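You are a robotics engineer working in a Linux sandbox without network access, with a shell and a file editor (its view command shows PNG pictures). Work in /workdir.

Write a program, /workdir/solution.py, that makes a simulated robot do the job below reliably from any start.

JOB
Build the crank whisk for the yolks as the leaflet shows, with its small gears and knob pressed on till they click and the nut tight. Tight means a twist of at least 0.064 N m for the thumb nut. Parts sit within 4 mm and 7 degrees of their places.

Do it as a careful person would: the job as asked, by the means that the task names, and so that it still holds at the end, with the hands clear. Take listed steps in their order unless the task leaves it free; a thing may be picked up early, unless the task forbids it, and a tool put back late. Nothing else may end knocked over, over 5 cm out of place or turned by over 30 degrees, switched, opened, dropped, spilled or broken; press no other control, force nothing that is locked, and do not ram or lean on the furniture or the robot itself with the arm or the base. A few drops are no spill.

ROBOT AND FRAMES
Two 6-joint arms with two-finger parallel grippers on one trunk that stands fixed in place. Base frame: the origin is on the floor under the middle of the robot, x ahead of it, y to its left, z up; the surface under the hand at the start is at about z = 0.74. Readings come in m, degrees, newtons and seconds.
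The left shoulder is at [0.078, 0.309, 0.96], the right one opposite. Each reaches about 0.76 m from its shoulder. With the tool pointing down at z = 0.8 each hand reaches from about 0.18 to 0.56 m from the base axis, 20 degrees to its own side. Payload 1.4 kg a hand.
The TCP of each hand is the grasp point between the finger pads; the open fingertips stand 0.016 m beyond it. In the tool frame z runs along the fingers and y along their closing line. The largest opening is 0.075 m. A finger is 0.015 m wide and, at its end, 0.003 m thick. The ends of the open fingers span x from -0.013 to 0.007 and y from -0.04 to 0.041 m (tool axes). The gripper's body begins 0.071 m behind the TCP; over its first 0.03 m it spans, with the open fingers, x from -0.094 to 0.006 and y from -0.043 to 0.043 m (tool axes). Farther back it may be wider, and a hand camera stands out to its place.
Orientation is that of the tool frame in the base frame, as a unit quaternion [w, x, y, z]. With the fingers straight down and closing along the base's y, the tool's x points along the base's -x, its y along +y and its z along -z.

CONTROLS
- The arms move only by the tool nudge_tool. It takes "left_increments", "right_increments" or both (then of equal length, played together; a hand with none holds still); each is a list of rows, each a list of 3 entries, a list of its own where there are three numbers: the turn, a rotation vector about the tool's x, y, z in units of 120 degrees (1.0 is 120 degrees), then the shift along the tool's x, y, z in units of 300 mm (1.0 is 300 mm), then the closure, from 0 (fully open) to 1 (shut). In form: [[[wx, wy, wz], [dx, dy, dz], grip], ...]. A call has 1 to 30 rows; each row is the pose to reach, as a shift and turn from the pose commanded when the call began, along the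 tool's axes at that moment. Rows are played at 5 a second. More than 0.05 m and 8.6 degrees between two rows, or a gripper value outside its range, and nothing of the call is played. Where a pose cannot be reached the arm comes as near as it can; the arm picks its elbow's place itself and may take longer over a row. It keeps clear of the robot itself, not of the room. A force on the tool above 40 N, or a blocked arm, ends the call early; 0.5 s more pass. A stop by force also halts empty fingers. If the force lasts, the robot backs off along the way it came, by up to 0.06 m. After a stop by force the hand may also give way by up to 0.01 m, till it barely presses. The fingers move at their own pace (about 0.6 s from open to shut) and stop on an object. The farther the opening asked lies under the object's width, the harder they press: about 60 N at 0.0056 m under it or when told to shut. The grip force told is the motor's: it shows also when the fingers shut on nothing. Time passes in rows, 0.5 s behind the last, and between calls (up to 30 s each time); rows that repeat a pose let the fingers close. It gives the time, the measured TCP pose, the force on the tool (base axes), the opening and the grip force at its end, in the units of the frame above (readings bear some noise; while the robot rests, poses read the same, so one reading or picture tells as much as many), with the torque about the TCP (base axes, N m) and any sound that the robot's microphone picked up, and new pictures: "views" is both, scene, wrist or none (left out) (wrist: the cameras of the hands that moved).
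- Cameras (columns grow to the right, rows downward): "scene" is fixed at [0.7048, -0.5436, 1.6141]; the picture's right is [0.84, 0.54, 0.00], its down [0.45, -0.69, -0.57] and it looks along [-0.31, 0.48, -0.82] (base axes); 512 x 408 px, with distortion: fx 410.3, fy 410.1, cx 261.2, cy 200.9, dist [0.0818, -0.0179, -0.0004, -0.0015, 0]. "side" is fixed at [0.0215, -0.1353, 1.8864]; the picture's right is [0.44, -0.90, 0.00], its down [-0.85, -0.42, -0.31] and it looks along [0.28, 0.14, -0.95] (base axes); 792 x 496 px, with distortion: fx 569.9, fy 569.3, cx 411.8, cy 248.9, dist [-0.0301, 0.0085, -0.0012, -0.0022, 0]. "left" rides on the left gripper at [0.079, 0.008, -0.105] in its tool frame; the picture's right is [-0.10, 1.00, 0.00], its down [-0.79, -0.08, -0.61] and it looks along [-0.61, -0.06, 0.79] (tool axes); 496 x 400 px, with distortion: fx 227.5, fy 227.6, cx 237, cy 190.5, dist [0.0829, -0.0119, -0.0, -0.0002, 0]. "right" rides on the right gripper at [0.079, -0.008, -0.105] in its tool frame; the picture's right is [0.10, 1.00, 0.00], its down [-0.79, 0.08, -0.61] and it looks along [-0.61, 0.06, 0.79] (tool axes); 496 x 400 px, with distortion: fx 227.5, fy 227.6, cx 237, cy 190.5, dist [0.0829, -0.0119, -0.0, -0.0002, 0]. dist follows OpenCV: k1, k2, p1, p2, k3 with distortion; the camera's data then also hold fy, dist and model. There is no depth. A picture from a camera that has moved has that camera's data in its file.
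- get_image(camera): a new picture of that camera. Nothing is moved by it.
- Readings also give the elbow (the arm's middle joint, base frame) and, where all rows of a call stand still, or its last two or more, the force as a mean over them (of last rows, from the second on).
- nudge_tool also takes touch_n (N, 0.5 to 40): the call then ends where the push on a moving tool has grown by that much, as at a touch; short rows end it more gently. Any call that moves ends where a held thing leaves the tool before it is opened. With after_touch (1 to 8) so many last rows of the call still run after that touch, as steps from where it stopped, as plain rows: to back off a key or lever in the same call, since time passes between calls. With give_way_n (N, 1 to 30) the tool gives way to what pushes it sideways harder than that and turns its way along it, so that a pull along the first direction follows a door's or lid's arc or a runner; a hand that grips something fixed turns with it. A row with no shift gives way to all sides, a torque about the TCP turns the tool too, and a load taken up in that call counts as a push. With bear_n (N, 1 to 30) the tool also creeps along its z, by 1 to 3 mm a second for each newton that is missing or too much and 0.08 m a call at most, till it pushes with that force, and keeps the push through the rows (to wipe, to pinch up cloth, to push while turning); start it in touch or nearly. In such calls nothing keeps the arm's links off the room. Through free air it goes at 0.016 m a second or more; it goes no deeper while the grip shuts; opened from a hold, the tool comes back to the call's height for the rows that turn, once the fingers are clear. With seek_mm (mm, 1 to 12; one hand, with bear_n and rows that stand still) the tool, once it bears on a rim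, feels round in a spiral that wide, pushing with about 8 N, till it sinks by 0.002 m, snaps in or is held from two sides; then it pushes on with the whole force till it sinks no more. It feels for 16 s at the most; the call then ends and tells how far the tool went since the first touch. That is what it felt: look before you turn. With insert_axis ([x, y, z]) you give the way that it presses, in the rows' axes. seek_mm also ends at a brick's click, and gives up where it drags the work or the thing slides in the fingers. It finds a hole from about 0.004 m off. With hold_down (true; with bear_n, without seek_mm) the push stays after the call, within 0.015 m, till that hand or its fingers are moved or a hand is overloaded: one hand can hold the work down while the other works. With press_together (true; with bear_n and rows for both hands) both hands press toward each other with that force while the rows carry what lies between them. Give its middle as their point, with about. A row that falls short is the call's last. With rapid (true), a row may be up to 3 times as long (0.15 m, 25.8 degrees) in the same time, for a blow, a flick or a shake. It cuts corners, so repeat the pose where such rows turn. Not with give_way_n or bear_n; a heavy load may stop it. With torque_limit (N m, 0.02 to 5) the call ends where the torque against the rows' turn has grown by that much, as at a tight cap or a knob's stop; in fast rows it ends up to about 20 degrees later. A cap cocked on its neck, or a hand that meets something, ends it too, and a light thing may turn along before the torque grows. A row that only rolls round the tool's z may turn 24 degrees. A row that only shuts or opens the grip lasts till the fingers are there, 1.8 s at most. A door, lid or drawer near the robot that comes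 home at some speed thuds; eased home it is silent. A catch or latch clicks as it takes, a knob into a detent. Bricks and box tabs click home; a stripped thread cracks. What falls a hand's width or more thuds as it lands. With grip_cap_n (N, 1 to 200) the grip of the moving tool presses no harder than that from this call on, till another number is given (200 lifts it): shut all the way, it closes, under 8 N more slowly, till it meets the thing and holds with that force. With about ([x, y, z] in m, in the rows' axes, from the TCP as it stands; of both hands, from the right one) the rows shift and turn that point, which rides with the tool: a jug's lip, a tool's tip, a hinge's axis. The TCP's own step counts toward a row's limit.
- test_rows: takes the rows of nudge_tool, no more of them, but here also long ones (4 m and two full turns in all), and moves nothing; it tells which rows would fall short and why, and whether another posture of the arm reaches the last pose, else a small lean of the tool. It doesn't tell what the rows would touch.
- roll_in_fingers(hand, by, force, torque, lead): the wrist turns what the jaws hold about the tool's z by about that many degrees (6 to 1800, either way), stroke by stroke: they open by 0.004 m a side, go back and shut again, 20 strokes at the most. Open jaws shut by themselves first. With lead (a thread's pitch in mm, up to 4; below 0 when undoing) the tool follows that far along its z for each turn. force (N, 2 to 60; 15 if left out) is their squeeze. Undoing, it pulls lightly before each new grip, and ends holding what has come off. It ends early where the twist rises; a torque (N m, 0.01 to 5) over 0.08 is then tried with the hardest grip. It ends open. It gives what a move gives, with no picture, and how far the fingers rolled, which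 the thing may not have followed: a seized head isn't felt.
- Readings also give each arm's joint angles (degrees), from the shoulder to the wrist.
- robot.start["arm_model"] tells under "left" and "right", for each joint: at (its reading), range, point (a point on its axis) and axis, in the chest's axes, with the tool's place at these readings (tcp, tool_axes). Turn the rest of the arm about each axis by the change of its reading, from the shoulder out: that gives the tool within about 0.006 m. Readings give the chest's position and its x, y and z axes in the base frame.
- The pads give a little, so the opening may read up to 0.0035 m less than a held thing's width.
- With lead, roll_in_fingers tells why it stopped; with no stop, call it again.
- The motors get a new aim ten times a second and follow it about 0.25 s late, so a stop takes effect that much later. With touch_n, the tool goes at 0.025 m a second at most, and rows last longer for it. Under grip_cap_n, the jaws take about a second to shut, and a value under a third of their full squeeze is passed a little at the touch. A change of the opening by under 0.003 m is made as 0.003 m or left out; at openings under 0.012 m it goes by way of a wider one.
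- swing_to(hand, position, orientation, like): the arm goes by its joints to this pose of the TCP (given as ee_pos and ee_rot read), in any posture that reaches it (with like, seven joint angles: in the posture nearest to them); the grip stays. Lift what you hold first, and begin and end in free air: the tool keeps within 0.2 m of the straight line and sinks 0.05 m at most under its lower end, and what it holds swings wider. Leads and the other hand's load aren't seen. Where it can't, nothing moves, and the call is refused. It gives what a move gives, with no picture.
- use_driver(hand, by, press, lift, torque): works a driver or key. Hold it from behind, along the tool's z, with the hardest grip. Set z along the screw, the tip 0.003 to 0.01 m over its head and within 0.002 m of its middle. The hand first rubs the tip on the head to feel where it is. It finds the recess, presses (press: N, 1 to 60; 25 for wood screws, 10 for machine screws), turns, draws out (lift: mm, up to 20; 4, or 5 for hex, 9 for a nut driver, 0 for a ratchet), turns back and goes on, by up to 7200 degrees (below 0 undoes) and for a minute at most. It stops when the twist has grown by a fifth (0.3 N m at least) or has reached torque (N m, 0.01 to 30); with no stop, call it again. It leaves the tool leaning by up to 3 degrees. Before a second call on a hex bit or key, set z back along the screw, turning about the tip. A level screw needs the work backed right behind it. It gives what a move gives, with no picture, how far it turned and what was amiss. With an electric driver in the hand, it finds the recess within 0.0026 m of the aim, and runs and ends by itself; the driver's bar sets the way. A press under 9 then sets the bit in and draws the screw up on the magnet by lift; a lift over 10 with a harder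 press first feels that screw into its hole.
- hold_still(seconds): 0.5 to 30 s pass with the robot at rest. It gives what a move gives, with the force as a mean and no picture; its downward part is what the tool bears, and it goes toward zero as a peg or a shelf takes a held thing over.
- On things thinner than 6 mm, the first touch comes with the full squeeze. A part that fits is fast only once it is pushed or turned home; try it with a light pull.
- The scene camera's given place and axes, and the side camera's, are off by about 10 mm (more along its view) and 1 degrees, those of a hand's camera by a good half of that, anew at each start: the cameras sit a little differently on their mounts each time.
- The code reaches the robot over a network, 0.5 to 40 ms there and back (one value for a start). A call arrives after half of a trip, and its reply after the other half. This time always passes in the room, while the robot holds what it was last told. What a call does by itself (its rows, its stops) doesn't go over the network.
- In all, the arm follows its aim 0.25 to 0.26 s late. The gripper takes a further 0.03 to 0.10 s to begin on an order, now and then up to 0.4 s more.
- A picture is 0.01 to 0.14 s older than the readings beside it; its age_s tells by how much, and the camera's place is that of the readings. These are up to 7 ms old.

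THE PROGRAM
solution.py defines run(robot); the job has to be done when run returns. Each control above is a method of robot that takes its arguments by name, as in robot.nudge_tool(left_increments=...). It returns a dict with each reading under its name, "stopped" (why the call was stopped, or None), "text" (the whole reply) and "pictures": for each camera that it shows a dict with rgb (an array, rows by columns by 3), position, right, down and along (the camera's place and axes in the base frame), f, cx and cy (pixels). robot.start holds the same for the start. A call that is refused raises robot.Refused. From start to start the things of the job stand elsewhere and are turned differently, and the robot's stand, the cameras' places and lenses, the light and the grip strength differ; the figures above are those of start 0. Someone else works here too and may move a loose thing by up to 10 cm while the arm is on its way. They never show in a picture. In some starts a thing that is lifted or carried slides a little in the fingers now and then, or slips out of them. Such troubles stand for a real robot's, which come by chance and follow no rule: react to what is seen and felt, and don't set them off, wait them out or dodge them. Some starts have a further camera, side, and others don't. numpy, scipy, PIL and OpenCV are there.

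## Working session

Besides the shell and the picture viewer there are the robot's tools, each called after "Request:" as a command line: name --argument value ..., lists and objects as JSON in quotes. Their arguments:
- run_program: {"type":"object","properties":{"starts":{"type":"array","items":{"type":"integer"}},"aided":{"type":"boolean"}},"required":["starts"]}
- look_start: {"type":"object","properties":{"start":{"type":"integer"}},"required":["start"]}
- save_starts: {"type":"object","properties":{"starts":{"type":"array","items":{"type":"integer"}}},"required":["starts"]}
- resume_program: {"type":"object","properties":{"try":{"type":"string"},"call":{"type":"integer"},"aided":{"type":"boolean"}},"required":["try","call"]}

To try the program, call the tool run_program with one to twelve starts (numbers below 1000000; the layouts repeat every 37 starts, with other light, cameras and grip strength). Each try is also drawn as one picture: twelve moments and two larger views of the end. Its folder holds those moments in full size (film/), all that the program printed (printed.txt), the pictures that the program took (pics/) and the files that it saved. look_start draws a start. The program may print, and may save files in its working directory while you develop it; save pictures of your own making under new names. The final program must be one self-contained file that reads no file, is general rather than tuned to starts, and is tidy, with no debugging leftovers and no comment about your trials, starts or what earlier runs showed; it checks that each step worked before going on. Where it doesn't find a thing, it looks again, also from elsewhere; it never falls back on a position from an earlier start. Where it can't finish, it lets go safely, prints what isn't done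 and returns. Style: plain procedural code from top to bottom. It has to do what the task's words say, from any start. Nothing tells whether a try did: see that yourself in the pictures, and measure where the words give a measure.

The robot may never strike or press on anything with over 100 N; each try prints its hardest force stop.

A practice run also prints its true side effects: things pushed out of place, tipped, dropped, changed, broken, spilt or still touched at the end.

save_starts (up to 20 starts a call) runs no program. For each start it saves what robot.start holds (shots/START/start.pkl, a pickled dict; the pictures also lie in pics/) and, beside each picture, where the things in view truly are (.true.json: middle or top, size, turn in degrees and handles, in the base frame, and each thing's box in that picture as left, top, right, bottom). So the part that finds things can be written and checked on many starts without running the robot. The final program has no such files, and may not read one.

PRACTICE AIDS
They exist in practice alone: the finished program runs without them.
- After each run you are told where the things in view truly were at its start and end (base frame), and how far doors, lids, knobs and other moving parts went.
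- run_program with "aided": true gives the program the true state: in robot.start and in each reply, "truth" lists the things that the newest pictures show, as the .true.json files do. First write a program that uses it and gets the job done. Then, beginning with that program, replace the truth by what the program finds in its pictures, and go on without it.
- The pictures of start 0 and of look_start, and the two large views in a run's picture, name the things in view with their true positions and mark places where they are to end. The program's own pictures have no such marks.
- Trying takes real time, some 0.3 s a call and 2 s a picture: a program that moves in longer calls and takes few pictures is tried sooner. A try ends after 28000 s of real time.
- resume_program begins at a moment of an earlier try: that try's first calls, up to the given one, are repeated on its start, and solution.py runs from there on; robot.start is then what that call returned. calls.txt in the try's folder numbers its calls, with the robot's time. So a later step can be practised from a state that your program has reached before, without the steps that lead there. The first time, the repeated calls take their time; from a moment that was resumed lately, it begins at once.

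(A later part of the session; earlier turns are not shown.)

```bash
cd /workdir && cat src/a_arm.py src/d_parts.py
```

```text
import numpy as np
import cv2
from scipy.ndimage import gaussian_filter1d
from scipy.sparse import csr_matrix
from scipy.sparse.csgraph import dijkstra
from scipy.spatial import cKDTree
from scipy.spatial.transform import Rotation

TABLE = 0.74
SIDE = {"left": 1.0, "right": -1.0}
OTHER = {"left": "right", "right": "left"}
UP = np.array([0.0, 0.0, 1.0])
DOWN = np.diag([-1.0, 1.0, -1.0])

# The arm with its upper arm upright and the tool pointing down.
JOINT_AXES = np.array([[0, 0, 1], [0, 1, 0], [0, 1, 0], [0, 1, 0], [1, 0, 0], [0, 0, 1]], float)
JOINT_POINTS = np.array([[0.06, 0, 0.96], [0.08, 0, 0.96], [0.08, 0, 1.224],
                         [0.325, 0, 1.284], [0.325, 0, 1.21], [0.325, 0, 1.21]])
TCP_HOME = np.array([0.281, 0, 1.0437])
JOINT_LOW = np.radians([-140, -80, -68, -172, -80, -114])
JOINT_HIGH = np.radians([140, 110, 78, -10, 80, 114])
LINK_MASSES = np.array([0, 1.5, 1.0, 0.45, 0.4, 0.7])
LINK_CENTRES = np.array([[0.06, 0, 0.94], [0.08, 0, 1.09], [0.2, 0, 1.27],
                         [0.36, 0, 1.25], [0.325, 0, 1.2], [0.325, 0, 1.12]])
FRICTION = np.radians([0.07, 0.35, 0.12, 0.13, 0.13, 0.13])
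STIFFNESS = np.array([80, 80, 80, 10, 10, 10])
PLAY = np.radians([0.115, 0, 0, 0, 0, 0.035])
WRIST_PLAY = np.radians([0, 0, 0, 0.125, 0.1, 0])

# What separates the true arm from its readings: base shift and turn, joint offsets,
# camera shift and turn, sag per newton metre of joints 2 to 5, and a factor on the play.
ERROR_MEAN = np.r_[0, 0, 0, np.radians([0, -1, 0]), np.radians([0, 0.3, 0.3, 0, 0, 0]), np.zeros(6),
                   np.radians([0.037, 0.03, 0.33, 0.35]), 1.0]
ERROR_SPREAD = np.r_[0.012, 0.012, 0.003, np.radians([0.5, 0.5, 0.5]), np.radians([0.5, 0.5, 0.5, 3, 2, 1.5]),
                     0.006, 0.006, 0.006, np.radians([0.8, 0.8, 0.8]),
                     np.radians([0.008, 0.02, 0.08, 0.1]), 0.15]

WORLD = {}
ARMS = {}


class Trouble(Exception):
    """A step did not go as planned."""


class Lost(Trouble):
    """The whisk does not show in its place."""


def unit(v):
    return np.asarray(v, float) / np.linalg.norm(v, axis=-1, keepdims=True)


def turn(v):
    """Rotation matrices of rotation vectors."""
    return Rotation.from_rotvec(v).as_matrix()


def turn_vector(R):
    return Rotation.from_matrix(R).as_rotvec()


def frame(R=np.eye(3), p=(0, 0, 0)):
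    R = np.asarray(R)
    M = np.zeros(R.shape[:-2] + (4, 4))
    M[..., :3, :3], M[..., :3, 3], M[..., 3, 3] = R, p, 1
    return M


def inverse(M):
    R = np.swapaxes(M[..., :3, :3], -1, -2)
    return frame(R, -(R @ M[..., :3, 3:])[..., 0])


def place(M, points):
    return np.asarray(points) @ M[:3, :3].T + M[:3, 3]


def shifted(M, d):
    return frame(M[..., :3, :3], M[..., :3, 3] + d)


def yaw_turn(degrees):
    return turn(UP * np.radians(degrees))


def heading(v):
    return np.degrees(np.arctan2(v[1], v[0]))


def wrap(degrees):
    return (degrees + 180) % 360 - 180


def angle_between(a, b):
    return np.degrees(np.arccos(np.clip(unit(a) @ unit(b), -1, 1)))


def tool_turn(yaw, pitch=0.0, roll=0.0):
    """Tool pointing down, leaning by pitch toward the heading yaw, with its camera behind it."""
    return Rotation.from_euler("ZYX", [yaw, -pitch, roll], degrees=True).as_matrix() @ DOWN


def between(A, B, share):
    w = turn_vector(A[:3, :3].T @ B[:3, :3])
    return frame(A[:3, :3] @ turn(w * share), A[:3, 3] + (B[:3, 3] - A[:3, 3]) * share)


def nudged(M, twist):
    """Poses shifted by the first half of a twist and turned in place by its second half."""
    return frame(turn(twist[..., 3:]) @ M[..., :3, :3], M[..., :3, 3] + twist[..., :3])


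def twist_between(A, B):
    return np.concatenate([B[..., :3, 3] - A[..., :3, 3],
                           turn_vector(B[..., :3, :3] @ np.swapaxes(A[..., :3, :3], -1, -2))], -1)


def shoulder(hand):
    return np.array([0.06, 0.3 * SIDE[hand], 0.96])


def link_frames(hand, q):
    q = np.asarray(q)
    M, links = frame(p=(0, 0.3 * SIDE[hand], 0)), []
    for j in range(6):
        R = turn(q[..., j, None] * JOINT_AXES[j])
        M = M @ frame(R, JOINT_POINTS[j] - R @ JOINT_POINTS[j])
        links.append(M)
    return links


def forward(hand, q):
    return link_frames(hand, q)[-1] @ frame(DOWN, TCP_HOME)


def backward(hand, M):
    """Joint angles for a read pose; beyond reach, the elbow's angle runs past its limit."""
    R = M[..., :3, :3]
    W = M[..., :3, 3] - 0.1663 * R[..., 2] - 0.044 * R[..., 0] - shoulder(hand)
    q1 = np.arctan2(W[..., 1], W[..., 0])
    Q = turn(-q1[..., None] * UP) @ R @ DOWN
    lean = np.arctan2(Q[..., 0, 2], Q[..., 2, 2])
    q5 = -np.arcsin(np.clip(Q[..., 1, 2], -1, 1))
    q6 = np.arctan2(Q[..., 1, 0], Q[..., 1, 1])
    r = np.hypot(W[..., 0], W[..., 1]) - 0.02 + 0.074 * np.sin(lean)
    z = W[..., 2] + 0.074 * np.cos(lean)
    a, b, d = 0.264, np.hypot(0.245, 0.06), np.hypot(r, z)
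    q2 = np.arctan2(r, z) - np.arccos(np.clip((a * a + d * d - b * b) / (2 * a * d), -1, 1))
    q3 = np.pi / 2 + np.arctan2(0.06, 0.245) - np.arccos(np.clip((a * a + b * b - d * d) / (2 * a * b), -1, 1))
    return np.stack([q1, q2, q3, lean - q2 - q3, q5, q6], -1)


def gravity_torques(hand, q):
    links = link_frames(hand, q)
    moment, mass, torques = 0.0, 0.0, []
    for j in range(5, -1, -1):
        R, p = links[j][..., :3, :3], links[j][..., :3, 3]
        moment = moment + LINK_MASSES[j] * (R @ LINK_CENTRES[j] + p)
        mass += LINK_MASSES[j]
        lever = moment - mass * (R @ JOINT_POINTS[j] + p)
        torques.append((np.cross(lever, -9.81 * UP) * (R @ JOINT_AXES[j])).sum(-1))
    return np.stack(torques[::-1], -1)


def true_tool(hand, q, play=0.0, errors=None):
    """Where the tool truly is when the motors read q."""
    e = ARMS[hand]["errors"] if errors is None else errors
    torques = gravity_torques(hand, q)
    q = q + e[6:12] + np.r_[0, e[18:22], 0] * torques + WRIST_PLAY * np.tanh(torques / 0.05) + e[22] * play
    R = turn(e[3:6])
    return frame(R, shoulder(hand) - R @ shoulder(hand) + e[:3]) @ forward(hand, q)


def camera_mount(hand, errors=None):
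    e = np.zeros(23) if errors is None else errors
    R = Rotation.from_euler("ZYZ", [-174.4 * SIDE[hand], 37.727, -90.035], degrees=True).as_matrix()
    return frame(R, (0.0792, 0.0077 * SIDE[hand], -0.10477)) @ frame(turn(e[15:18]), e[12:15])


def joints_for(hand, M, play=0.0):
    """The motor angles that truly bring the tool to M (one pose or a stack of them)."""
    aim = M
    for _ in range(3):
        q = backward(hand, aim)
        aim = forward(hand, q) @ inverse(true_tool(hand, q, play)) @ M
    return backward(hand, aim)


def tool(hand):
    arm = ARMS[hand]
    return true_tool(hand, arm["q"], arm["play"])


def camera_frame(picture):
    u, _, v = np.linalg.svd(np.array([picture["right"], picture["down"], picture["along"]]).T)
    return frame(u @ v, picture["position"])


def read_joints(hand, reply):
    picture = reply["pictures"].get(hand)
    if picture is not None:
        return backward(hand, camera_frame(picture) @ inverse(camera_mount(hand)))
    w, x, y, z = reply[hand + "_ee_rot"]
    return backward(hand, frame(Rotation.from_quat([x, y, z, w]).as_matrix(), reply[hand + "_ee_pos"]))


def listen(reply):
    if "snap" in reply["text"] or "click" in reply["text"]:
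        WORLD["clicked"] = True


def take_readings(reply, hand, via=()):
    """Note a reply for the hand that moved; via are the joint angles that it passed."""
    arm = ARMS[hand]
    q = read_joints(hand, reply)
    way = [arm["q"]] + [v + (q - via[-1]) for v in via[:-1]] + [q]
    for a, b in zip(way, way[1:]):
        arm["play"] = np.clip(arm["play"] - (b - a), -PLAY, PLAY)
    arm.update(q=q, gap=reply[hand + "_finger_gap"], squeeze=reply[hand + "_finger_force"],
               twist=reply[hand + "_wrist_torque"][2])
    WORLD["reply"] = reply
    listen(reply)


def begin(robot):
    WORLD.update(robot=robot, reply=robot.start, things=[], doubted=[], undone=[], floor=TABLE, table=(0.3, -0.35, 0.55),
                 random=np.random.default_rng(0))
    for hand in SIDE:
        q = read_joints(hand, robot.start)
        ARMS[hand] = dict(q=q, aim=q.copy(), play=np.zeros(6), sag=np.zeros(6), errors=ERROR_MEAN.copy(),
                          grip=0.0, held=None)
        take_readings(robot.start, hand)


def grip_for(gap):
    return float(np.clip(1 - gap / 0.075, 0, 1))


def play_rows(hand, aims, grips, **options):
    """Send motor aims as the rows of one call."""
    arm = ARMS[hand]
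    steps = inverse(forward(hand, arm["aim"])) @ forward(hand, np.array(aims))
    rows = [[(np.degrees(turn_vector(D[:3, :3])) / 120).tolist(), (D[:3, 3] / 0.3).tolist(), float(g)]
            for D, g in zip(steps, grips)]
    reply = WORLD["robot"].nudge_tool(**{hand + "_increments": rows}, **options)
    take_readings(reply, hand, [] if reply["stopped"] else list(aims))
    arm["aim"], arm["grip"] = np.array(aims[-1]), float(grips[-1])
    if reply["stopped"] or "out of reach" in reply["text"]:
        arm["aim"] = arm["q"].copy()
    if "out of reach" in reply["text"]: note("REACH", hand, np.degrees(arm["q"]).round(), body_room(hand, arm["q"]), arms_apart(hand, arm["q"]), np.degrees(aims[-1]).round())  #dev
    return reply


def jacobian(hand, q, point):
    """How each joint shifts a point of the tool and turns the tool, as columns."""
    links = link_frames(hand, q)
    axes = np.array([M[:3, :3] @ axis for M, axis in zip(links, JOINT_AXES)])
    pivots = np.array([place(M, p) for M, p in zip(links, JOINT_POINTS)])
    return np.c_[np.cross(axes, point - pivots), axes].T


def load_lead(hand, q):
    """How far the motors must aim beyond a posture to bear what the hand holds."""
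    arm = ARMS[hand]
    if arm["held"] is None:
        return np.zeros(6)
    kind = arm["held"]["kind"]
    middle = spot_of(kind, forward(hand, q) @ arm["hold"])
    return 9.81 * HANDLING[kind]["mass"] * jacobian(hand, q, middle)[2] / STIFFNESS


def row_count(hand, a, b, speed):
    """Rows needed between two postures at a speed in metres per row."""
    poses = forward(hand, np.linspace(a, b, 21))
    steps = twist_between(poses[:-1], poses[1:])
    shift, angle = np.linalg.norm(steps[:, :3], axis=1).max(), np.degrees(np.linalg.norm(steps[:, 3:], axis=1).max())
    return int(np.ceil(max(1, 20 * shift / speed, 20 * angle / min(7.0, 400 * speed))))


def drive(hand, way, extra=0.0, free=True, grip=None, rest=1, **options):
    """Pass joint angles row by row, leading each joint by its friction, its play and its sag.

    extra is added to the aims, to push. After a move in free air the sag is reckoned anew.
    """
    arm = ARMS[hand]
    play, last, aims = arm["play"], arm["q"], []
    lead = np.clip(arm["aim"] - arm["q"] - arm["sag"] - load_lead(hand, last), -FRICTION, FRICTION)
    for row in way:
        change = row - play - last
        moving = np.abs(change) > np.radians(0.02)
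        play = np.where(moving, -PLAY * np.sign(change), play)
        lead = np.where(moving, FRICTION * np.sign(change), lead)
        last = np.where(moving, row - play, last)
        aims.append(last + lead + arm["sag"] + load_lead(hand, last))
    aims = list(np.array(aims) + extra)
    aims = list(np.linspace(arm["aim"], aims[0], row_count(hand, arm["aim"], aims[0], 0.045) + 1)[1:-1]) + aims
    aims += [aims[-1]] * rest
    for part in np.array_split(aims, (len(aims) + 23) // 24):
        reply = play_rows(hand, part, [arm["grip"] if grip is None else grip] * len(part), **options)
        if reply["stopped"] or "out of reach" in reply["text"]:
            return reply
    if free and arm["held"] is not None: weigh(hand, last)  #dev
    if free and np.linalg.norm((forward(hand, last) - forward(hand, arm["q"]))[:3, 3]) < 0.008:
        arm["sag"] = arm["sag"] + 0.5 * (last - arm["q"])
    return reply


def swing(hand, postures, speed=0.035, **options):
    """Go by the joints through postures, easing into the last one."""
    way = [ARMS[hand]["q"]]
    for q in np.reshape(postures, (-1, 6)):
        way += list(np.linspace(way[-1], q, row_count(hand, way[-1], q, speed) + 1)[1:])
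    ease = [way[-1] + (way[-2] - way[-1]) * share for share in (0.4, 0.1, 0)]
    return drive(hand, way[1:-1] + ease, **options)


def move(hand, goal, speed=0.012, **options):
    """Go in a straight line to a true tool pose, easing in."""
    here = tool(hand)
    count = row_count(hand, ARMS[hand]["q"], joints_for(hand, goal), speed)
    shares = np.r_[1:count, count - 0.4, count - 0.1, count] / count
    return drive(hand, joints_for(hand, np.array([between(here, goal, s) for s in shares])), **options)


def set_grip(hand, grip, cap=None, **options):
    if cap is not None:
        options["grip_cap_n"] = cap
    return play_rows(hand, [ARMS[hand]["aim"]] * 3, [grip] * 3, **options)


def toothed(count, root, tip, root_width, tip_width):
    corners = ((root, -root_width), (tip, -tip_width), (tip, tip_width), (root, root_width))
    return [yaw_turn(360 * k / count)[:2, :2] @ corner for k in range(count) for corner in corners]


def block(x0, x1, y0, y1, low, high):
    return prism([(x0, y0), (x1, y0), (x1, y1), (x0, y1)], low, high)


def surface(solids, spacing=0.0025):
    """Points spread over shapes, to keep clear of."""
    points = []
    for solid in solids:
        if solid["kind"] == "wire":
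            points.append(along_lines(solid["path"][:-1], solid["path"][1:], spacing)[0])
        elif solid["kind"] == "prism":
            flat = solid["outline"]
            grid = np.stack(np.meshgrid(*[np.arange(a, b, spacing) for a, b in zip(flat.min(0), flat.max(0))]), -1)
            grid = grid.reshape(-1, 2)
            grid = grid[inside([solid], np.c_[grid, np.full(len(grid), (solid["low"] + solid["high"]) / 2)])]
            rim = along_lines(flat, np.roll(flat, -1, 0), spacing)[0]
            levels = np.linspace(solid["low"], solid["high"], 2 + int((solid["high"] - solid["low"]) / spacing))
            points += [np.c_[grid, np.full(len(grid), z)] for z in levels[[0, -1]]]
            points += [np.c_[rim, np.full(len(rim), z)] for z in levels]
        else:
            profile = solid["profile"]
            for r, z in np.r_[profile, along_lines(profile, np.roll(profile, -1, 0), spacing)[0]]:
                angle = np.arange(0, 1, 1 / np.ceil(1 + 6.3 * r / spacing)) * 2 * np.pi
                points.append(solid["at"] + np.c_[r * np.cos(angle), r * np.sin(angle), z + 0 * angle])
    return np.concatenate(points)


# Sizes are in mm, from the middle of each part's foot.
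SOCKETS = [(21, -16), (-21, -16)]
POST = (0, 25)
CAGE = [(3, 19.7), (14.7, 22.4), (19.1, 32.1), (18.2, 46), (10.7, 56), (3, 65.3)]
SHAPES = {
    "bowl": [revolved([(0, 0), (61.5, 0), (62.3, 5.5), (0, 5.5)]),
             revolved([(58, 6), (69.6, 88), (67, 88), (55.3, 6)], clear=True)]
    + [revolved([(0, 5), (8.7, 5), (8.7, 25), (5.85, 25), (2.8, 22), (2.8, 7), (0, 7)], *at) for at in SOCKETS],
    "beater": [revolved([(0, 0), (1.1, 0), (2.66, 2.1), (2.66, 97.6), (0, 97.6)])]
    + [wire([yaw_turn(30 + 60 * k) @ (r, 0, z) for r, z in CAGE], 0.9) for k in range(6)],
    "lid": [revolved([(0, 0), (65.5, 0), (65.5, 8.9), (73.4, 8.9), (74.55, 20.8), (68.5, 20.8), (68.5, 15), (0, 15)]),
            revolved([(0, 14), (4.8, 14), (4.8, 69), (2.8, 69.5), (2.5, 79), (0, 79)], *POST),
            block(-126.5, -73, -10.7, 10.7, 12, 24.5)]
    + [revolved([(0, 14.9), (3.4, 14.9), (3.4, 15.05), (0, 15.05)], *at) for at in SOCKETS],
    "small gear": [prism(toothed(12, 10.14, 13.41, 1.83, 0.96), 0, 10),
                   revolved([(0, 9.99), (7.5, 9.99), (7.5, 15), (6.4, 16), (0, 16)])],
    "drive gear": [prism(toothed(33, 32.1, 35.15, 2.0, 0.8), 0, 8.8),
                   revolved([(5.1, 8.79), (10.25, 8.79), (10.25, 36.5), (8, 36.5), (8, 52), (5.1, 52)])],
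    "cover": [revolved([(0, 0), (67.5, 0), (67.5, 19.4), (0, 19.4)], clear=True),
              revolved([(11.6, 22), (17, 22), (17, 35), (11.6, 35)], *POST)],
    "crank": [revolved([(8.4, 0), (15, 0), (15, 15.8), (8.4, 15.8)]),
              prism([(12, -7.45)] + [(57.8 + 7.45 * np.sin(a), -7.45 * np.cos(a)) for a in np.linspace(0, np.pi, 7)]
                    + [(12, 7.45)], 0, 3.3),
              revolved([(0, 1), (3.83, 1), (3.83, 17.3), (1.9, 20), (0, 20)], 58.1, 0)],
    "nut": [revolved([(3.05, 0), (13.55, 0), (13.55, 3), (12.3, 3.5), (12.3, 14.9), (3.05, 14.9)])],
    "knob": [revolved([(6.1, 0), (9.4, 0), (9.55, 15.3), (12.3, 22), (12.36, 31.7), (11, 34.4), (6.7, 38.1), (0, 38.1),
                       (0, 16), (4.3, 16), (4.3, 2)])],
    "green board": [block(-135, 135, -155, 155, 0, 10)],
    "wooden board": [block(-125, 125, -145, 145, 0, 10)]
    + [revolved([(3, 9), (11, 9), (11, 26), (3, 26)], x, -102) for x in (-50, 50)],
    "leaflet": [block(-210, 210, 0, 285, -3, 0)],
}
HULLS = dict(SHAPES, **{
    "beater": [SHAPES["beater"][0], revolved([(r + 0.5, z) for r, z in CAGE])],
    "small gear": [revolved([(0, 0), (11.5, 0), (11.5, 8), (10.5, 10), (7.5, 10), (7.5, 16), (0, 16)])],
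    "drive gear": [revolved([(0, 0), (33.5, 0), (33.5, 9), (0, 9)]), SHAPES["drive gear"][1]],
})
SKINS = {kind: surface(solids, 0.006 if kind == "leaflet" else 0.0025) for kind, solids in HULLS.items()}
BOARDS = ("green board", "wooden board")

# count: how many there are; shade: redness, blueness and lightness against the table (None for steel);
# spot, size: the middle of its patch in a picture, and its blur; yaw_step: how finely its turn is searched;
# repeat: after how many degrees it looks the same; rests: the tilts at which it lies still, the usual one first;
# support: the share of its edges that pictures of it show at the least.
KINDS = {
    "bowl": dict(count=1, shade=(-0.57, -0.02, -0.28), spot=(0, 0, 5), size=40, yaw_step=6, repeat=360,
                 rests=[0], support=0.42),
    "lid": dict(count=1, shade=(-0.66, -0.01, -0.1), spot=(0, 0, 15), size=45, yaw_step=4, repeat=360,
                rests=[0], support=0.55),
    "drive gear": dict(count=1, shade=(0.85, -0.23, -0.48), spot=(0, 0, 12), size=18, yaw_step=3.6, repeat=360 / 33,
                       rests=[0, 120], support=0.3),
    "small gear": dict(count=2, shade=(0.26, -1.02, -0.6), spot=(0, 0, 8), size=6, yaw_step=10, repeat=30,
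                       rests=[0, 117, 180], support=0.24),
    "nut": dict(count=1, shade=(0, 0, -0.97), spot=(0, 0, 7), size=6, yaw_step=360, repeat=360,
                rests=[0, 92, 180], support=0.58),
    "knob": dict(count=1, shade=(0.25, -0.37, -0.15), spot=(0, 0, 21), size=6, yaw_step=360, repeat=360,
                 rests=[82, 0, 180], support=0.45),
    "cover": dict(count=1, shade=(0.04, -0.12, 0.15), spot=(0, 25, 34), size=2, yaw_step=5, repeat=360,
                  rests=[0], support=0.42),
    "beater": dict(count=2, shade=None, spot=(0, 0, 44), size=8, yaw_step=20, repeat=60,
                   rests=[105], support=0.4),
    "crank": dict(count=1, shade=None, spot=(12, 0, 8), size=8, yaw_step=8, repeat=360,
                  rests=[0], support=0.48),
}
```

```bash
cd /workdir && cat src/e_space.py src/g_look.py
```

```text
def finger_balls():
    """Balls that fill a finger: x, outward from the pad, z and radius."""
    z, back, thick = FINGER_SECTIONS[::-1].T
    balls, at = [], 0.0144
    while at > -0.06:
        r = np.interp(at, z, thick) / 2
        first = np.interp(at, z, back) + min(r, 0.001)
        balls += [(x, r, at, r) for x in np.linspace(first, 0.0065 - r, 2 + int((0.0065 - r - first) / max(1.5 * r, 0.003)))]
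        at -= max(1.3 * r, 0.003)
    return np.array(balls + [(-0.088, y, -0.062, 0.008) for y in (0.006, 0.018)])


FINGER_BALLS = finger_balls()
HAND_BALLS = np.array([(x, y, -78, 16) for x in (-78, -55, -32, -9) for y in (-44, -22, 0, 22, 44)]
                      + [(-44, 0, z, 35) for z in (-105, -135, -166)]
                      + [(x, 0, -122, 10) for x in (0, 15, 30, 45, 60)]
                      + [(86 + 0.79 * a, y, 0.61 * a - 114, 14) for a in (-11, 0, 11) for y in (-17, 0, 17)]) / 1000
# Balls along the links: the joint that carries each, its place in the upright arm, and its radius.
ARM_BALLS = [(1, (0.08, 0, z), 0.05) for z in (1.03, 1.1, 1.17, 1.224)] \
    + [(2, (x, 0, 1.284), 0.045) for x in (0.08, 0.125, 0.175, 0.225, 0.275, 0.325)] \
    + [(3, (0.33, 0, 1.24), 0.048), (3, (0.389, 0, 1.214), 0.048)]
BULK_BALLS = np.array([(-6, 0, -5, 30), (-25, 0, -40, 52), (-44, 0, -75, 68), (-44, 0, -125, 42), (-44, 0, -166, 42),
                       (30, 0, -122, 28), (86, 0, -114, 36)]) / 1000
JOINT_REACH = np.array([0.4, 0.4, 0.35, 0.25, 0.2, 0.13])
PARK = np.radians([40, -20, 15, -17, 0, 40])


def mirrored(hand, q):
    side = SIDE[hand]
    return q * (side, 1, 1, 1, side, side)


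def hand_balls(gap):
    fingers = [FINGER_BALLS * (1, side, 1, 1) + (0, side * gap / 2, 0, 0) for side in (-1, 1)]
    return np.concatenate(fingers + [HAND_BALLS])


def arm_balls(hand, q):
    """Centres of the links' balls for a stack of postures, and their radii."""
    links = link_frames(hand, q)
    centres = [links[j][..., :3, :3] @ at + links[j][..., :3, 3] for j, at, _ in ARM_BALLS]
    return np.stack(centres, -2), np.array([r for _, _, r in ARM_BALLS])


def bulk_balls(hand, q):
    """A few large balls round a whole arm and what it holds."""
    arm, balls = ARMS[hand], BULK_BALLS
    if arm["held"] is not None:
        points = skin_points(arm["held"]["kind"], arm["hold"], 30)
        balls = np.r_[balls, np.c_[points, np.full(len(points), 0.008)]]
    centres, radii = arm_balls(hand, q)
    M = forward(hand, q)
    ends = balls[:, :3] @ np.swapaxes(M[..., :3, :3], -1, -2) + M[..., None, :3, 3]
    return np.concatenate([centres, ends], -2), np.r_[radii, balls[:, 3]]


def obstacles(*but):
    """A search tree of the surfaces of all known things but these and the held ones."""
    but = [id(thing) for thing in but + tuple(arm["held"] for arm in ARMS.values())]
    things = [thing for thing in WORLD["things"] if id(thing) not in but]
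    key = b"".join(thing["pose"].tobytes() for thing in things)
    trees = WORLD.setdefault("trees", {})
    if key not in trees:
        if len(trees) > 5:
            trees.clear()
        points = [place(thing["pose"], SKINS[thing["kind"]]) for thing in things]
        trees[key] = cKDTree(np.concatenate(points + [np.zeros((1, 3))]), balanced_tree=False, compact_nodes=False)
    return trees[key]


def ball_room(centres, radii, tree, most):
    """The least gap, up to most, between each set of balls and the table, the wall, its shelf and the things."""
    radii, z, wall = 1.15 * radii, centres[..., 2], WORLD["table"][2] - 0.015 - centres[..., 1]
    gaps = np.min([z - WORLD["floor"], wall, 1.32 + 0.6 * wall - z], 0) - radii
    least = np.minimum(gaps.min(-1), most)
    for low, high in ((0.015, 0.06), (0.005, 0.015), (-1, 0.005)):
        sets, group = np.flatnonzero(least > -0.001), (radii > low) & (radii <= high)
        if group.any() and len(sets):
            gaps = tree.query(centres[sets][:, group], distance_upper_bound=radii[group].max() + most)[0] - radii[group]
            least[sets] = np.minimum(least[sets], gaps.min(-1))
    return least


def hand_room(poses, balls, tree, most=0.012):
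    return ball_room(balls[:, :3] @ np.swapaxes(poses[:, :3, :3], 1, 2) + poses[:, None, :3, 3], balls[:, 3], tree, most)


def body_room(hand, q):
    """The gap between a hand and the robot's own stand and upper arm, beyond what the robot keeps free itself."""
    M, balls = forward(hand, q), np.r_[HAND_BALLS, [(-0.006, y, -0.003, 0.019) for y in (-0.025, 0.025)]]
    centres = balls[:, :3] @ np.swapaxes(M[..., :3, :3], -1, -2) + M[..., None, :3, 3]
    stand = np.linalg.norm(np.maximum(np.abs(centres - (0, 0, 0.6)) - (0.165, 0.42, 0.25), 0), axis=-1) - 0.005
    upper = np.linalg.norm(centres[..., None, :] - arm_balls(hand, q)[0][..., None, :4, :], axis=-1).min(-1) - 0.07
    base = np.linalg.norm(centres - shoulder(hand) + 0.02 * UP, axis=-1) - 0.08
    return (np.min([stand, upper, base], 0) - balls[:, 3]).min(-1)


def arms_apart(hand, q, other=None):
    """The gap between an arm in each of some postures and the other arm."""
    a, ra = bulk_balls(hand, q)
    b, rb = bulk_balls(OTHER[hand], ARMS[OTHER[hand]]["q"] if other is None else other)
    return (np.linalg.norm(a[..., None, :] - b, axis=-1) - ra[:, None] - rb).min((-1, -2))


def posture_room(hand, q, most=0.03, other=True):
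    """The free room round an arm and what it holds, in each of some postures."""
    arm, tree = ARMS[hand], obstacles()
    balls = hand_balls(arm["gap"])
    if arm["held"] is not None:
        skin = SKINS[arm["held"]["kind"]]
        skin = place(arm["hold"], skin[::max(1, len(skin) // 250)])
        balls = np.r_[balls, np.c_[skin, np.zeros(len(skin))]]
    room = np.minimum(hand_room(true_tool(hand, q), balls, tree, most), ball_room(*arm_balls(hand, q), tree, most))
    room = np.where(body_room(hand, q) > 0, room, -1)
    return np.minimum(room, arms_apart(hand, q) - 0.005) if other else room


def joint_margin(q):
    """Degrees left to the nearest joint limit."""
    return np.degrees(np.minimum(q - JOINT_LOW, JOINT_HIGH - q).min(-1))


def rough_joints(hand, poses):
    """A quick guess at joints_for, for many poses."""
    e = ARMS[hand]["errors"]
    R = turn(e[3:6])
    return backward(hand, inverse(frame(R, shoulder(hand) - R @ shoulder(hand) + e[:3])) @ poses) - e[6:12]


def route(hand, goal):
    """Postures that lead an arm to goal with room to spare, or None."""
    start = ARMS[hand]["q"]
    ends = np.array([start, goal])
    slack, tips = posture_room(hand, ends), forward(hand, ends)[:, :3, 3]
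    random = WORLD["random"]
    raised = [q + np.radians([0, -lift, back, lift - back, 0, 0]) for q in (start, goal, (start + goal) / 2)
              for lift, back in ((6, 0), (14, 0), (14, 10), (28, 10), (40, 25))]
    scattered = start + (goal - start) * random.random((40, 1)) + np.radians([0, -20, 0, 10, 0, 0] + random.normal(size=(40, 6)) * 18)
    nodes = np.clip(np.r_[raised, scattered, [mirrored(hand, PARK)]], JOINT_LOW + 0.05, JOINT_HIGH - 0.05)
    nodes = np.r_[ends, nodes[posture_room(hand, nodes) > 0.015]]
    lengths = np.linalg.norm((nodes[:, None] - nodes[None]) * JOINT_REACH, axis=-1) + 0.03
    checked = set()
    for _ in range(400):
        total, before = dijkstra(lengths, indices=0, return_predecessors=True)
        if np.isinf(total[1]):
            return None
        path = [1]
        while path[-1]:
            path.append(before[path[-1]])
        for a, b in set(zip(path, path[1:])) - checked:
            q = np.linspace(nodes[a], nodes[b], 3 + int(lengths[a, b] / 0.015))
            away = np.linalg.norm(forward(hand, q)[:, None, :3, 3] - tips, axis=-1)
            if (posture_room(hand, q) < np.minimum(0.028, (np.minimum(slack * 0.6, slack) - 0.001 + 0.2 * away).min(1))).any():
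                lengths[a, b] = lengths[b, a] = np.inf
                break
            checked.add((a, b))
        else:
            return nodes[path[-2::-1]]
    return None


def park(hand):
    """Bring an arm up and aside. False if it is there already or finds no way."""
    goal = mirrored(hand, PARK)
    return np.abs(ARMS[hand]["q"] - goal).max() > 0.1 and travel(hand, goal, False)


def travel(hand, goal, make_way=True, **options):
    """Bring an arm to a posture round all obstacles; the other arm makes way if it must. False if there is no way."""
    way = route(hand, goal) if arms_apart(hand, goal) > (0.05 if make_way else 0.01) else None
    if way is None and make_way:
        park(OTHER[hand])
        way = route(hand, goal)
    if way is None:
        return False
    reply = swing(hand, way, **options)
    if reply["stopped"]:
        raise Trouble(f"the {hand} arm was stopped on its way: {reply['stopped']}")
    miss = twist_between(forward(hand, ARMS[hand]["q"]), forward(hand, goal))
    return np.linalg.norm(miss[:3]) < 0.02 and np.linalg.norm(miss[3:]) < 0.07


# Postures of the left arm, high over the table, that tell the errors of its joints apart.
SURVEY = np.radians([[49, 12, 14, -31, -39, 71], [40, 28, -13, -20, -27, 62], [32, 25, -16, -26, -1, 50],
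                     [30, 23, 10, -18, 27, -53], [19, 48, -28, -23, 34, -72], [23, 38, -34, -18, 6, -79],
                     [-9, -30, 39, -30, -11, -89], [-48, 39, -22, -31, 35, -60], [-35, 44, -38, -14, -1, -66],
                     [-30, 38, -16, -19, 31, -76], [-25, 41, -20, -16, 30, -65], [-6, 32, -27, -26, 0, 11],
                     [-17, 17, 10, -21, -31, 74], [-48, 14, 6, -18, 7, 89]])


def view_postures(hand, points, near, far):
    """Random postures in which a hand's camera sees one of the points past its fingers, and the camera's poses."""
    random, count = WORLD["random"], len(points)
    wrist = np.radians(random.uniform((-15, -85, -65, -105), (15, 35, 65, 105), (count, 4)))
    wrist[:, 0] += np.radians(heading((points - shoulder(hand)).T))
    R = Rotation.from_euler("ZYX", wrist[:, :3]).as_matrix() @ turn(wrist[:, 3:] * UP) @ DOWN
    sight = unit(random.uniform((-0.65, -0.4, 1), (-0.17, 0.4, 1), (count, 3))) * random.uniform(near, far, (count, 1))
    q = rough_joints(hand, frame(R, points - np.einsum("nij,nj->ni", R, sight + camera_mount(hand)[:3, 3])))
    q = q[joint_margin(q) > 5]
    return q, true_tool(hand, q) @ camera_mount(hand, ARMS[hand]["errors"])


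def in_picture(hand, cameras, points, gap):
    """For each pose of a hand's camera, which points lie in its picture clear of the fingers and the robot's stand."""
    view, eyes = ARMS[hand]["view"], cameras[:, None, :3, 3]
    own = (points - eyes) @ cameras[:, :3, :3]
    over = (eyes[..., 0] > 0.175) | (np.cross((0.175, 0, 0.86) - eyes, points - eyes)[..., 1] < 0)
    return over * sample(clear_area(dict(view, gap=gap), 8), project(dict(lens=view["lens"], camera=np.eye(4)), own))


def placed_balls(hand, q):
    """Centres and radii of the balls that fill an arm in a posture."""
    balls = hand_balls(ARMS[hand]["gap"])
    centres, radii = arm_balls(hand, q)
    return np.r_[place(true_tool(hand, q), balls[:, :3]), centres], np.r_[balls[:, 3], radii]


def look_past(hand, farthest=1.0):
    """A picture in which what the other arm hides, up to some distance, is left out."""
    view = look(hand)
    centres, radii = placed_balls(OTHER[hand], ARMS[OTHER[hand]]["q"])
    depths = (centres - view["camera"][:3, 3]) @ view["camera"][:3, 2]
    near = (depths > 0.03) & (np.linalg.norm(centres - view["camera"][:3, 3], axis=1) < farthest)
    sizes = 1.5 + 1.2 * view["lens"]["f"] * radii[near] / depths[near]
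    for spot, size in zip(np.round(8 * project(view, centres[near])), np.round(8 * sizes)):
        cv2.circle(view["clear"], (int(spot[0]), int(spot[1])), int(size), 0, -1, shift=3)
    return view


def open_sight(eyes, points, centres, radii):
    """The share of some points that balls do not hide, for each of some eyes."""
    sight = points - eyes[:, None]
    lengths = np.linalg.norm(sight, axis=-1, keepdims=True)
    along = (sight / lengths) @ np.swapaxes(centres - eyes[:, None], 1, 2)
    aside = ((centres - eyes[:, None]) ** 2).sum(-1)[:, None] - along ** 2
    return 1 - ((aside < (1.2 * radii) ** 2) & (along > 0) & (along < lengths)).any(-1).mean(-1)


def peer(hands, points, distance, slope, unlike=None, subject=None, beside=()):
    """Bring the best placed free camera to see some points, and return its hand.

    slope is the wanted angle of the view under the level; unlike is a camera whose view this one
    should cross; beside are postures of the other arm to keep clear of.
    """
    middle, options = (points.min(0) + points.max(0)) / 2, []
    others = obstacles(subject).data
    others = others[(np.linalg.norm(others - middle, axis=1) < distance) & (others[:, 2] > points[:, 2].min() + 0.01)]
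    others = others[::max(1, len(others) // 300)]
    for hand in hands:
        q, cameras = view_postures(hand, np.tile(middle, (2500, 1)), distance, 1.7 * distance)
        sight = middle - cameras[:, :3, 3]
        length = np.linalg.norm(sight, axis=1)
        merit = distance / length / (1 + ((np.degrees(np.arcsin(-sight[:, 2] / length)) - slope) / 25) ** 2)
        merit *= in_picture(hand, cameras, points, ARMS[hand]["gap"]).mean(1) ** 3
        merit /= 1 + 0.4 * np.linalg.norm((q - ARMS[hand]["q"]) * JOINT_REACH, axis=1)
        if unlike is not None:
            merit *= 0.15 + np.cross(unit(sight * (1, 1, 0)), unit((middle - unlike[:3, 3]) * (1, 1, 0)))[:, 2] ** 2
        for other in beside:
            merit *= arms_apart(hand, q, other) > 0.015
        best = np.argsort(-merit)[:min(250, np.count_nonzero(merit))]
        best = best[posture_room(hand, q[best], other=False) > 0.015][:60]
        centres, radii = placed_balls(OTHER[hand], beside[0]) if len(beside) else (np.zeros((0, 3)), np.zeros(0))
        shares = open_sight(cameras[best, :3, 3], points, np.r_[centres, others], np.r_[radii, np.full(len(others), 0.002)])
        options += [(-merit[k] * (0.05 + share) ** 1.5, hand, k, q[k]) for k, share in zip(best, shares)]
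    for _, hand, _, q in sorted(options)[:6]:
        if travel(hand, q, make_way=not len(beside), rest=2):
            return hand
    raise Trouble("no camera can get a view")


def skin_points(kind, pose, count=40):
    return place(pose, SKINS[kind][np.linspace(0, len(SKINS[kind]) - 1, count).astype(int)])


def free_hands():
    return [hand for hand in SIDE if ARMS[hand]["held"] is None]


def close_views(thing, slope=50):
    """Two close pictures of a thing from different sides."""
    points, views = skin_points(thing["kind"], thing["pose"]), []
    distance = 0.15 + 0.45 * np.ptp(SKINS[thing["kind"]], axis=0).max()
    beside = [arm["q"] for arm in ARMS.values() if arm["held"] is not None]
    for _ in range(2):
        hand = peer(free_hands(), points, distance, slope, views[0]["camera"] if views else None, thing, beside)
        views.append(look_past(hand))
    return views


def table_cells(step):
    """Places on the table within reach and in front of the leaflet."""
    cells = shift_grid(1.2, step, [TABLE])
    reach = np.min([np.linalg.norm((cells - shoulder(hand))[:, :2], axis=1) for hand in SIDE], 0)
    keep = on_table(cells, 0.005) & (reach < 0.73)
    for thing in WORLD["things"]:
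        if thing["kind"] == "leaflet":
            own = place(inverse(thing["pose"]), cells)
            keep &= (own[:, 2] > 0) | (np.abs(own[:, 0]) > 0.21)
    return cells[keep]


def sweep(cells):
    """Pictures from above all parts that show each of some places twice."""
    WORLD["floor"] = TABLE + 0.09
    options, qualities, chosen, views = [], [], {hand: [] for hand in SIDE}, []
    for hand in free_hands():
        q, cameras = view_postures(hand, cells[WORLD["random"].integers(len(cells), size=3000)], 0.21, 0.3)
        low = np.flatnonzero(true_tool(hand, q)[:, 2, 3] > TABLE + 0.12)[:500]
        low = low[posture_room(hand, q[low], other=False) > 0.02]
        sight = cells - cameras[low, None, :3, 3]
        length = np.linalg.norm(sight, axis=-1)
        clear = in_picture(hand, cameras[low], cells + 0.01 * UP, 0.075)
        qualities += list(clear * np.minimum(0.28 / length, 1) ** 4 * (sight[..., 2] < -0.5 * length))
        options += [(hand, posture) for posture in q[low]]
    need = np.full(len(cells), 2.0)
    for _ in range(20 if options else 0):
        gains = (np.minimum(qualities, need) * need).sum(1)
        if gains.max() < min(8, 0.15 * len(cells)):
            break
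        hand, q = options[gains.argmax()]
        chosen[hand].append(q)
        need = np.maximum(need - qualities[gains.argmax()], 0)
        qualities[gains.argmax()] *= 0
    try:
        for hand, postures in chosen.items():
            while postures:
                nearest = np.linalg.norm((postures - ARMS[hand]["q"]) * JOINT_REACH, axis=1).argmin()
                if travel(hand, postures.pop(nearest), grip=0.0, rest=2):
                    views.append(look_past(hand))
    finally:
        WORLD["floor"] = TABLE
    return views


def survey():
    """Calibrate both arms on the table's grain, then find the table, the furniture and the parts."""
    views = []
    for hand in ("right", "left"):
        ARMS[hand]["errors"] = ERROR_MEAN.copy()
        swing(OTHER[hand], mirrored(OTHER[hand], PARK))
        for k, q in enumerate(SURVEY):
            swing(hand, mirrored(hand, q), grip=float(k % 2), rest=2)
            views.append(look(hand))
    swing("left", PARK, grip=0.0)
    calibrate(views)
    for hand in SIDE:
        fit_mount(hand, views)
    if calibrate(views) > 1.5:
        raise Trouble("the cameras could not be calibrated")
    for view in views:
        mount = camera_mount(view["hand"], ARMS[view["hand"]]["errors"])
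        ARMS[view["hand"]]["view"] = dict(lens=view["lens"], rgb=view["rgb"], tool=np.eye(4), camera=mount)
    find_room(views)
    cells = table_cells(0.03)
    views += sweep(cells)
    misfit = calibrate(views)
    find_room(views)
    keep_survey(views, misfit)  #dev
    find_parts(views, cells.min(0)[:2] - 0.03, cells.max(0)[:2] + 0.03)
    seek()
```

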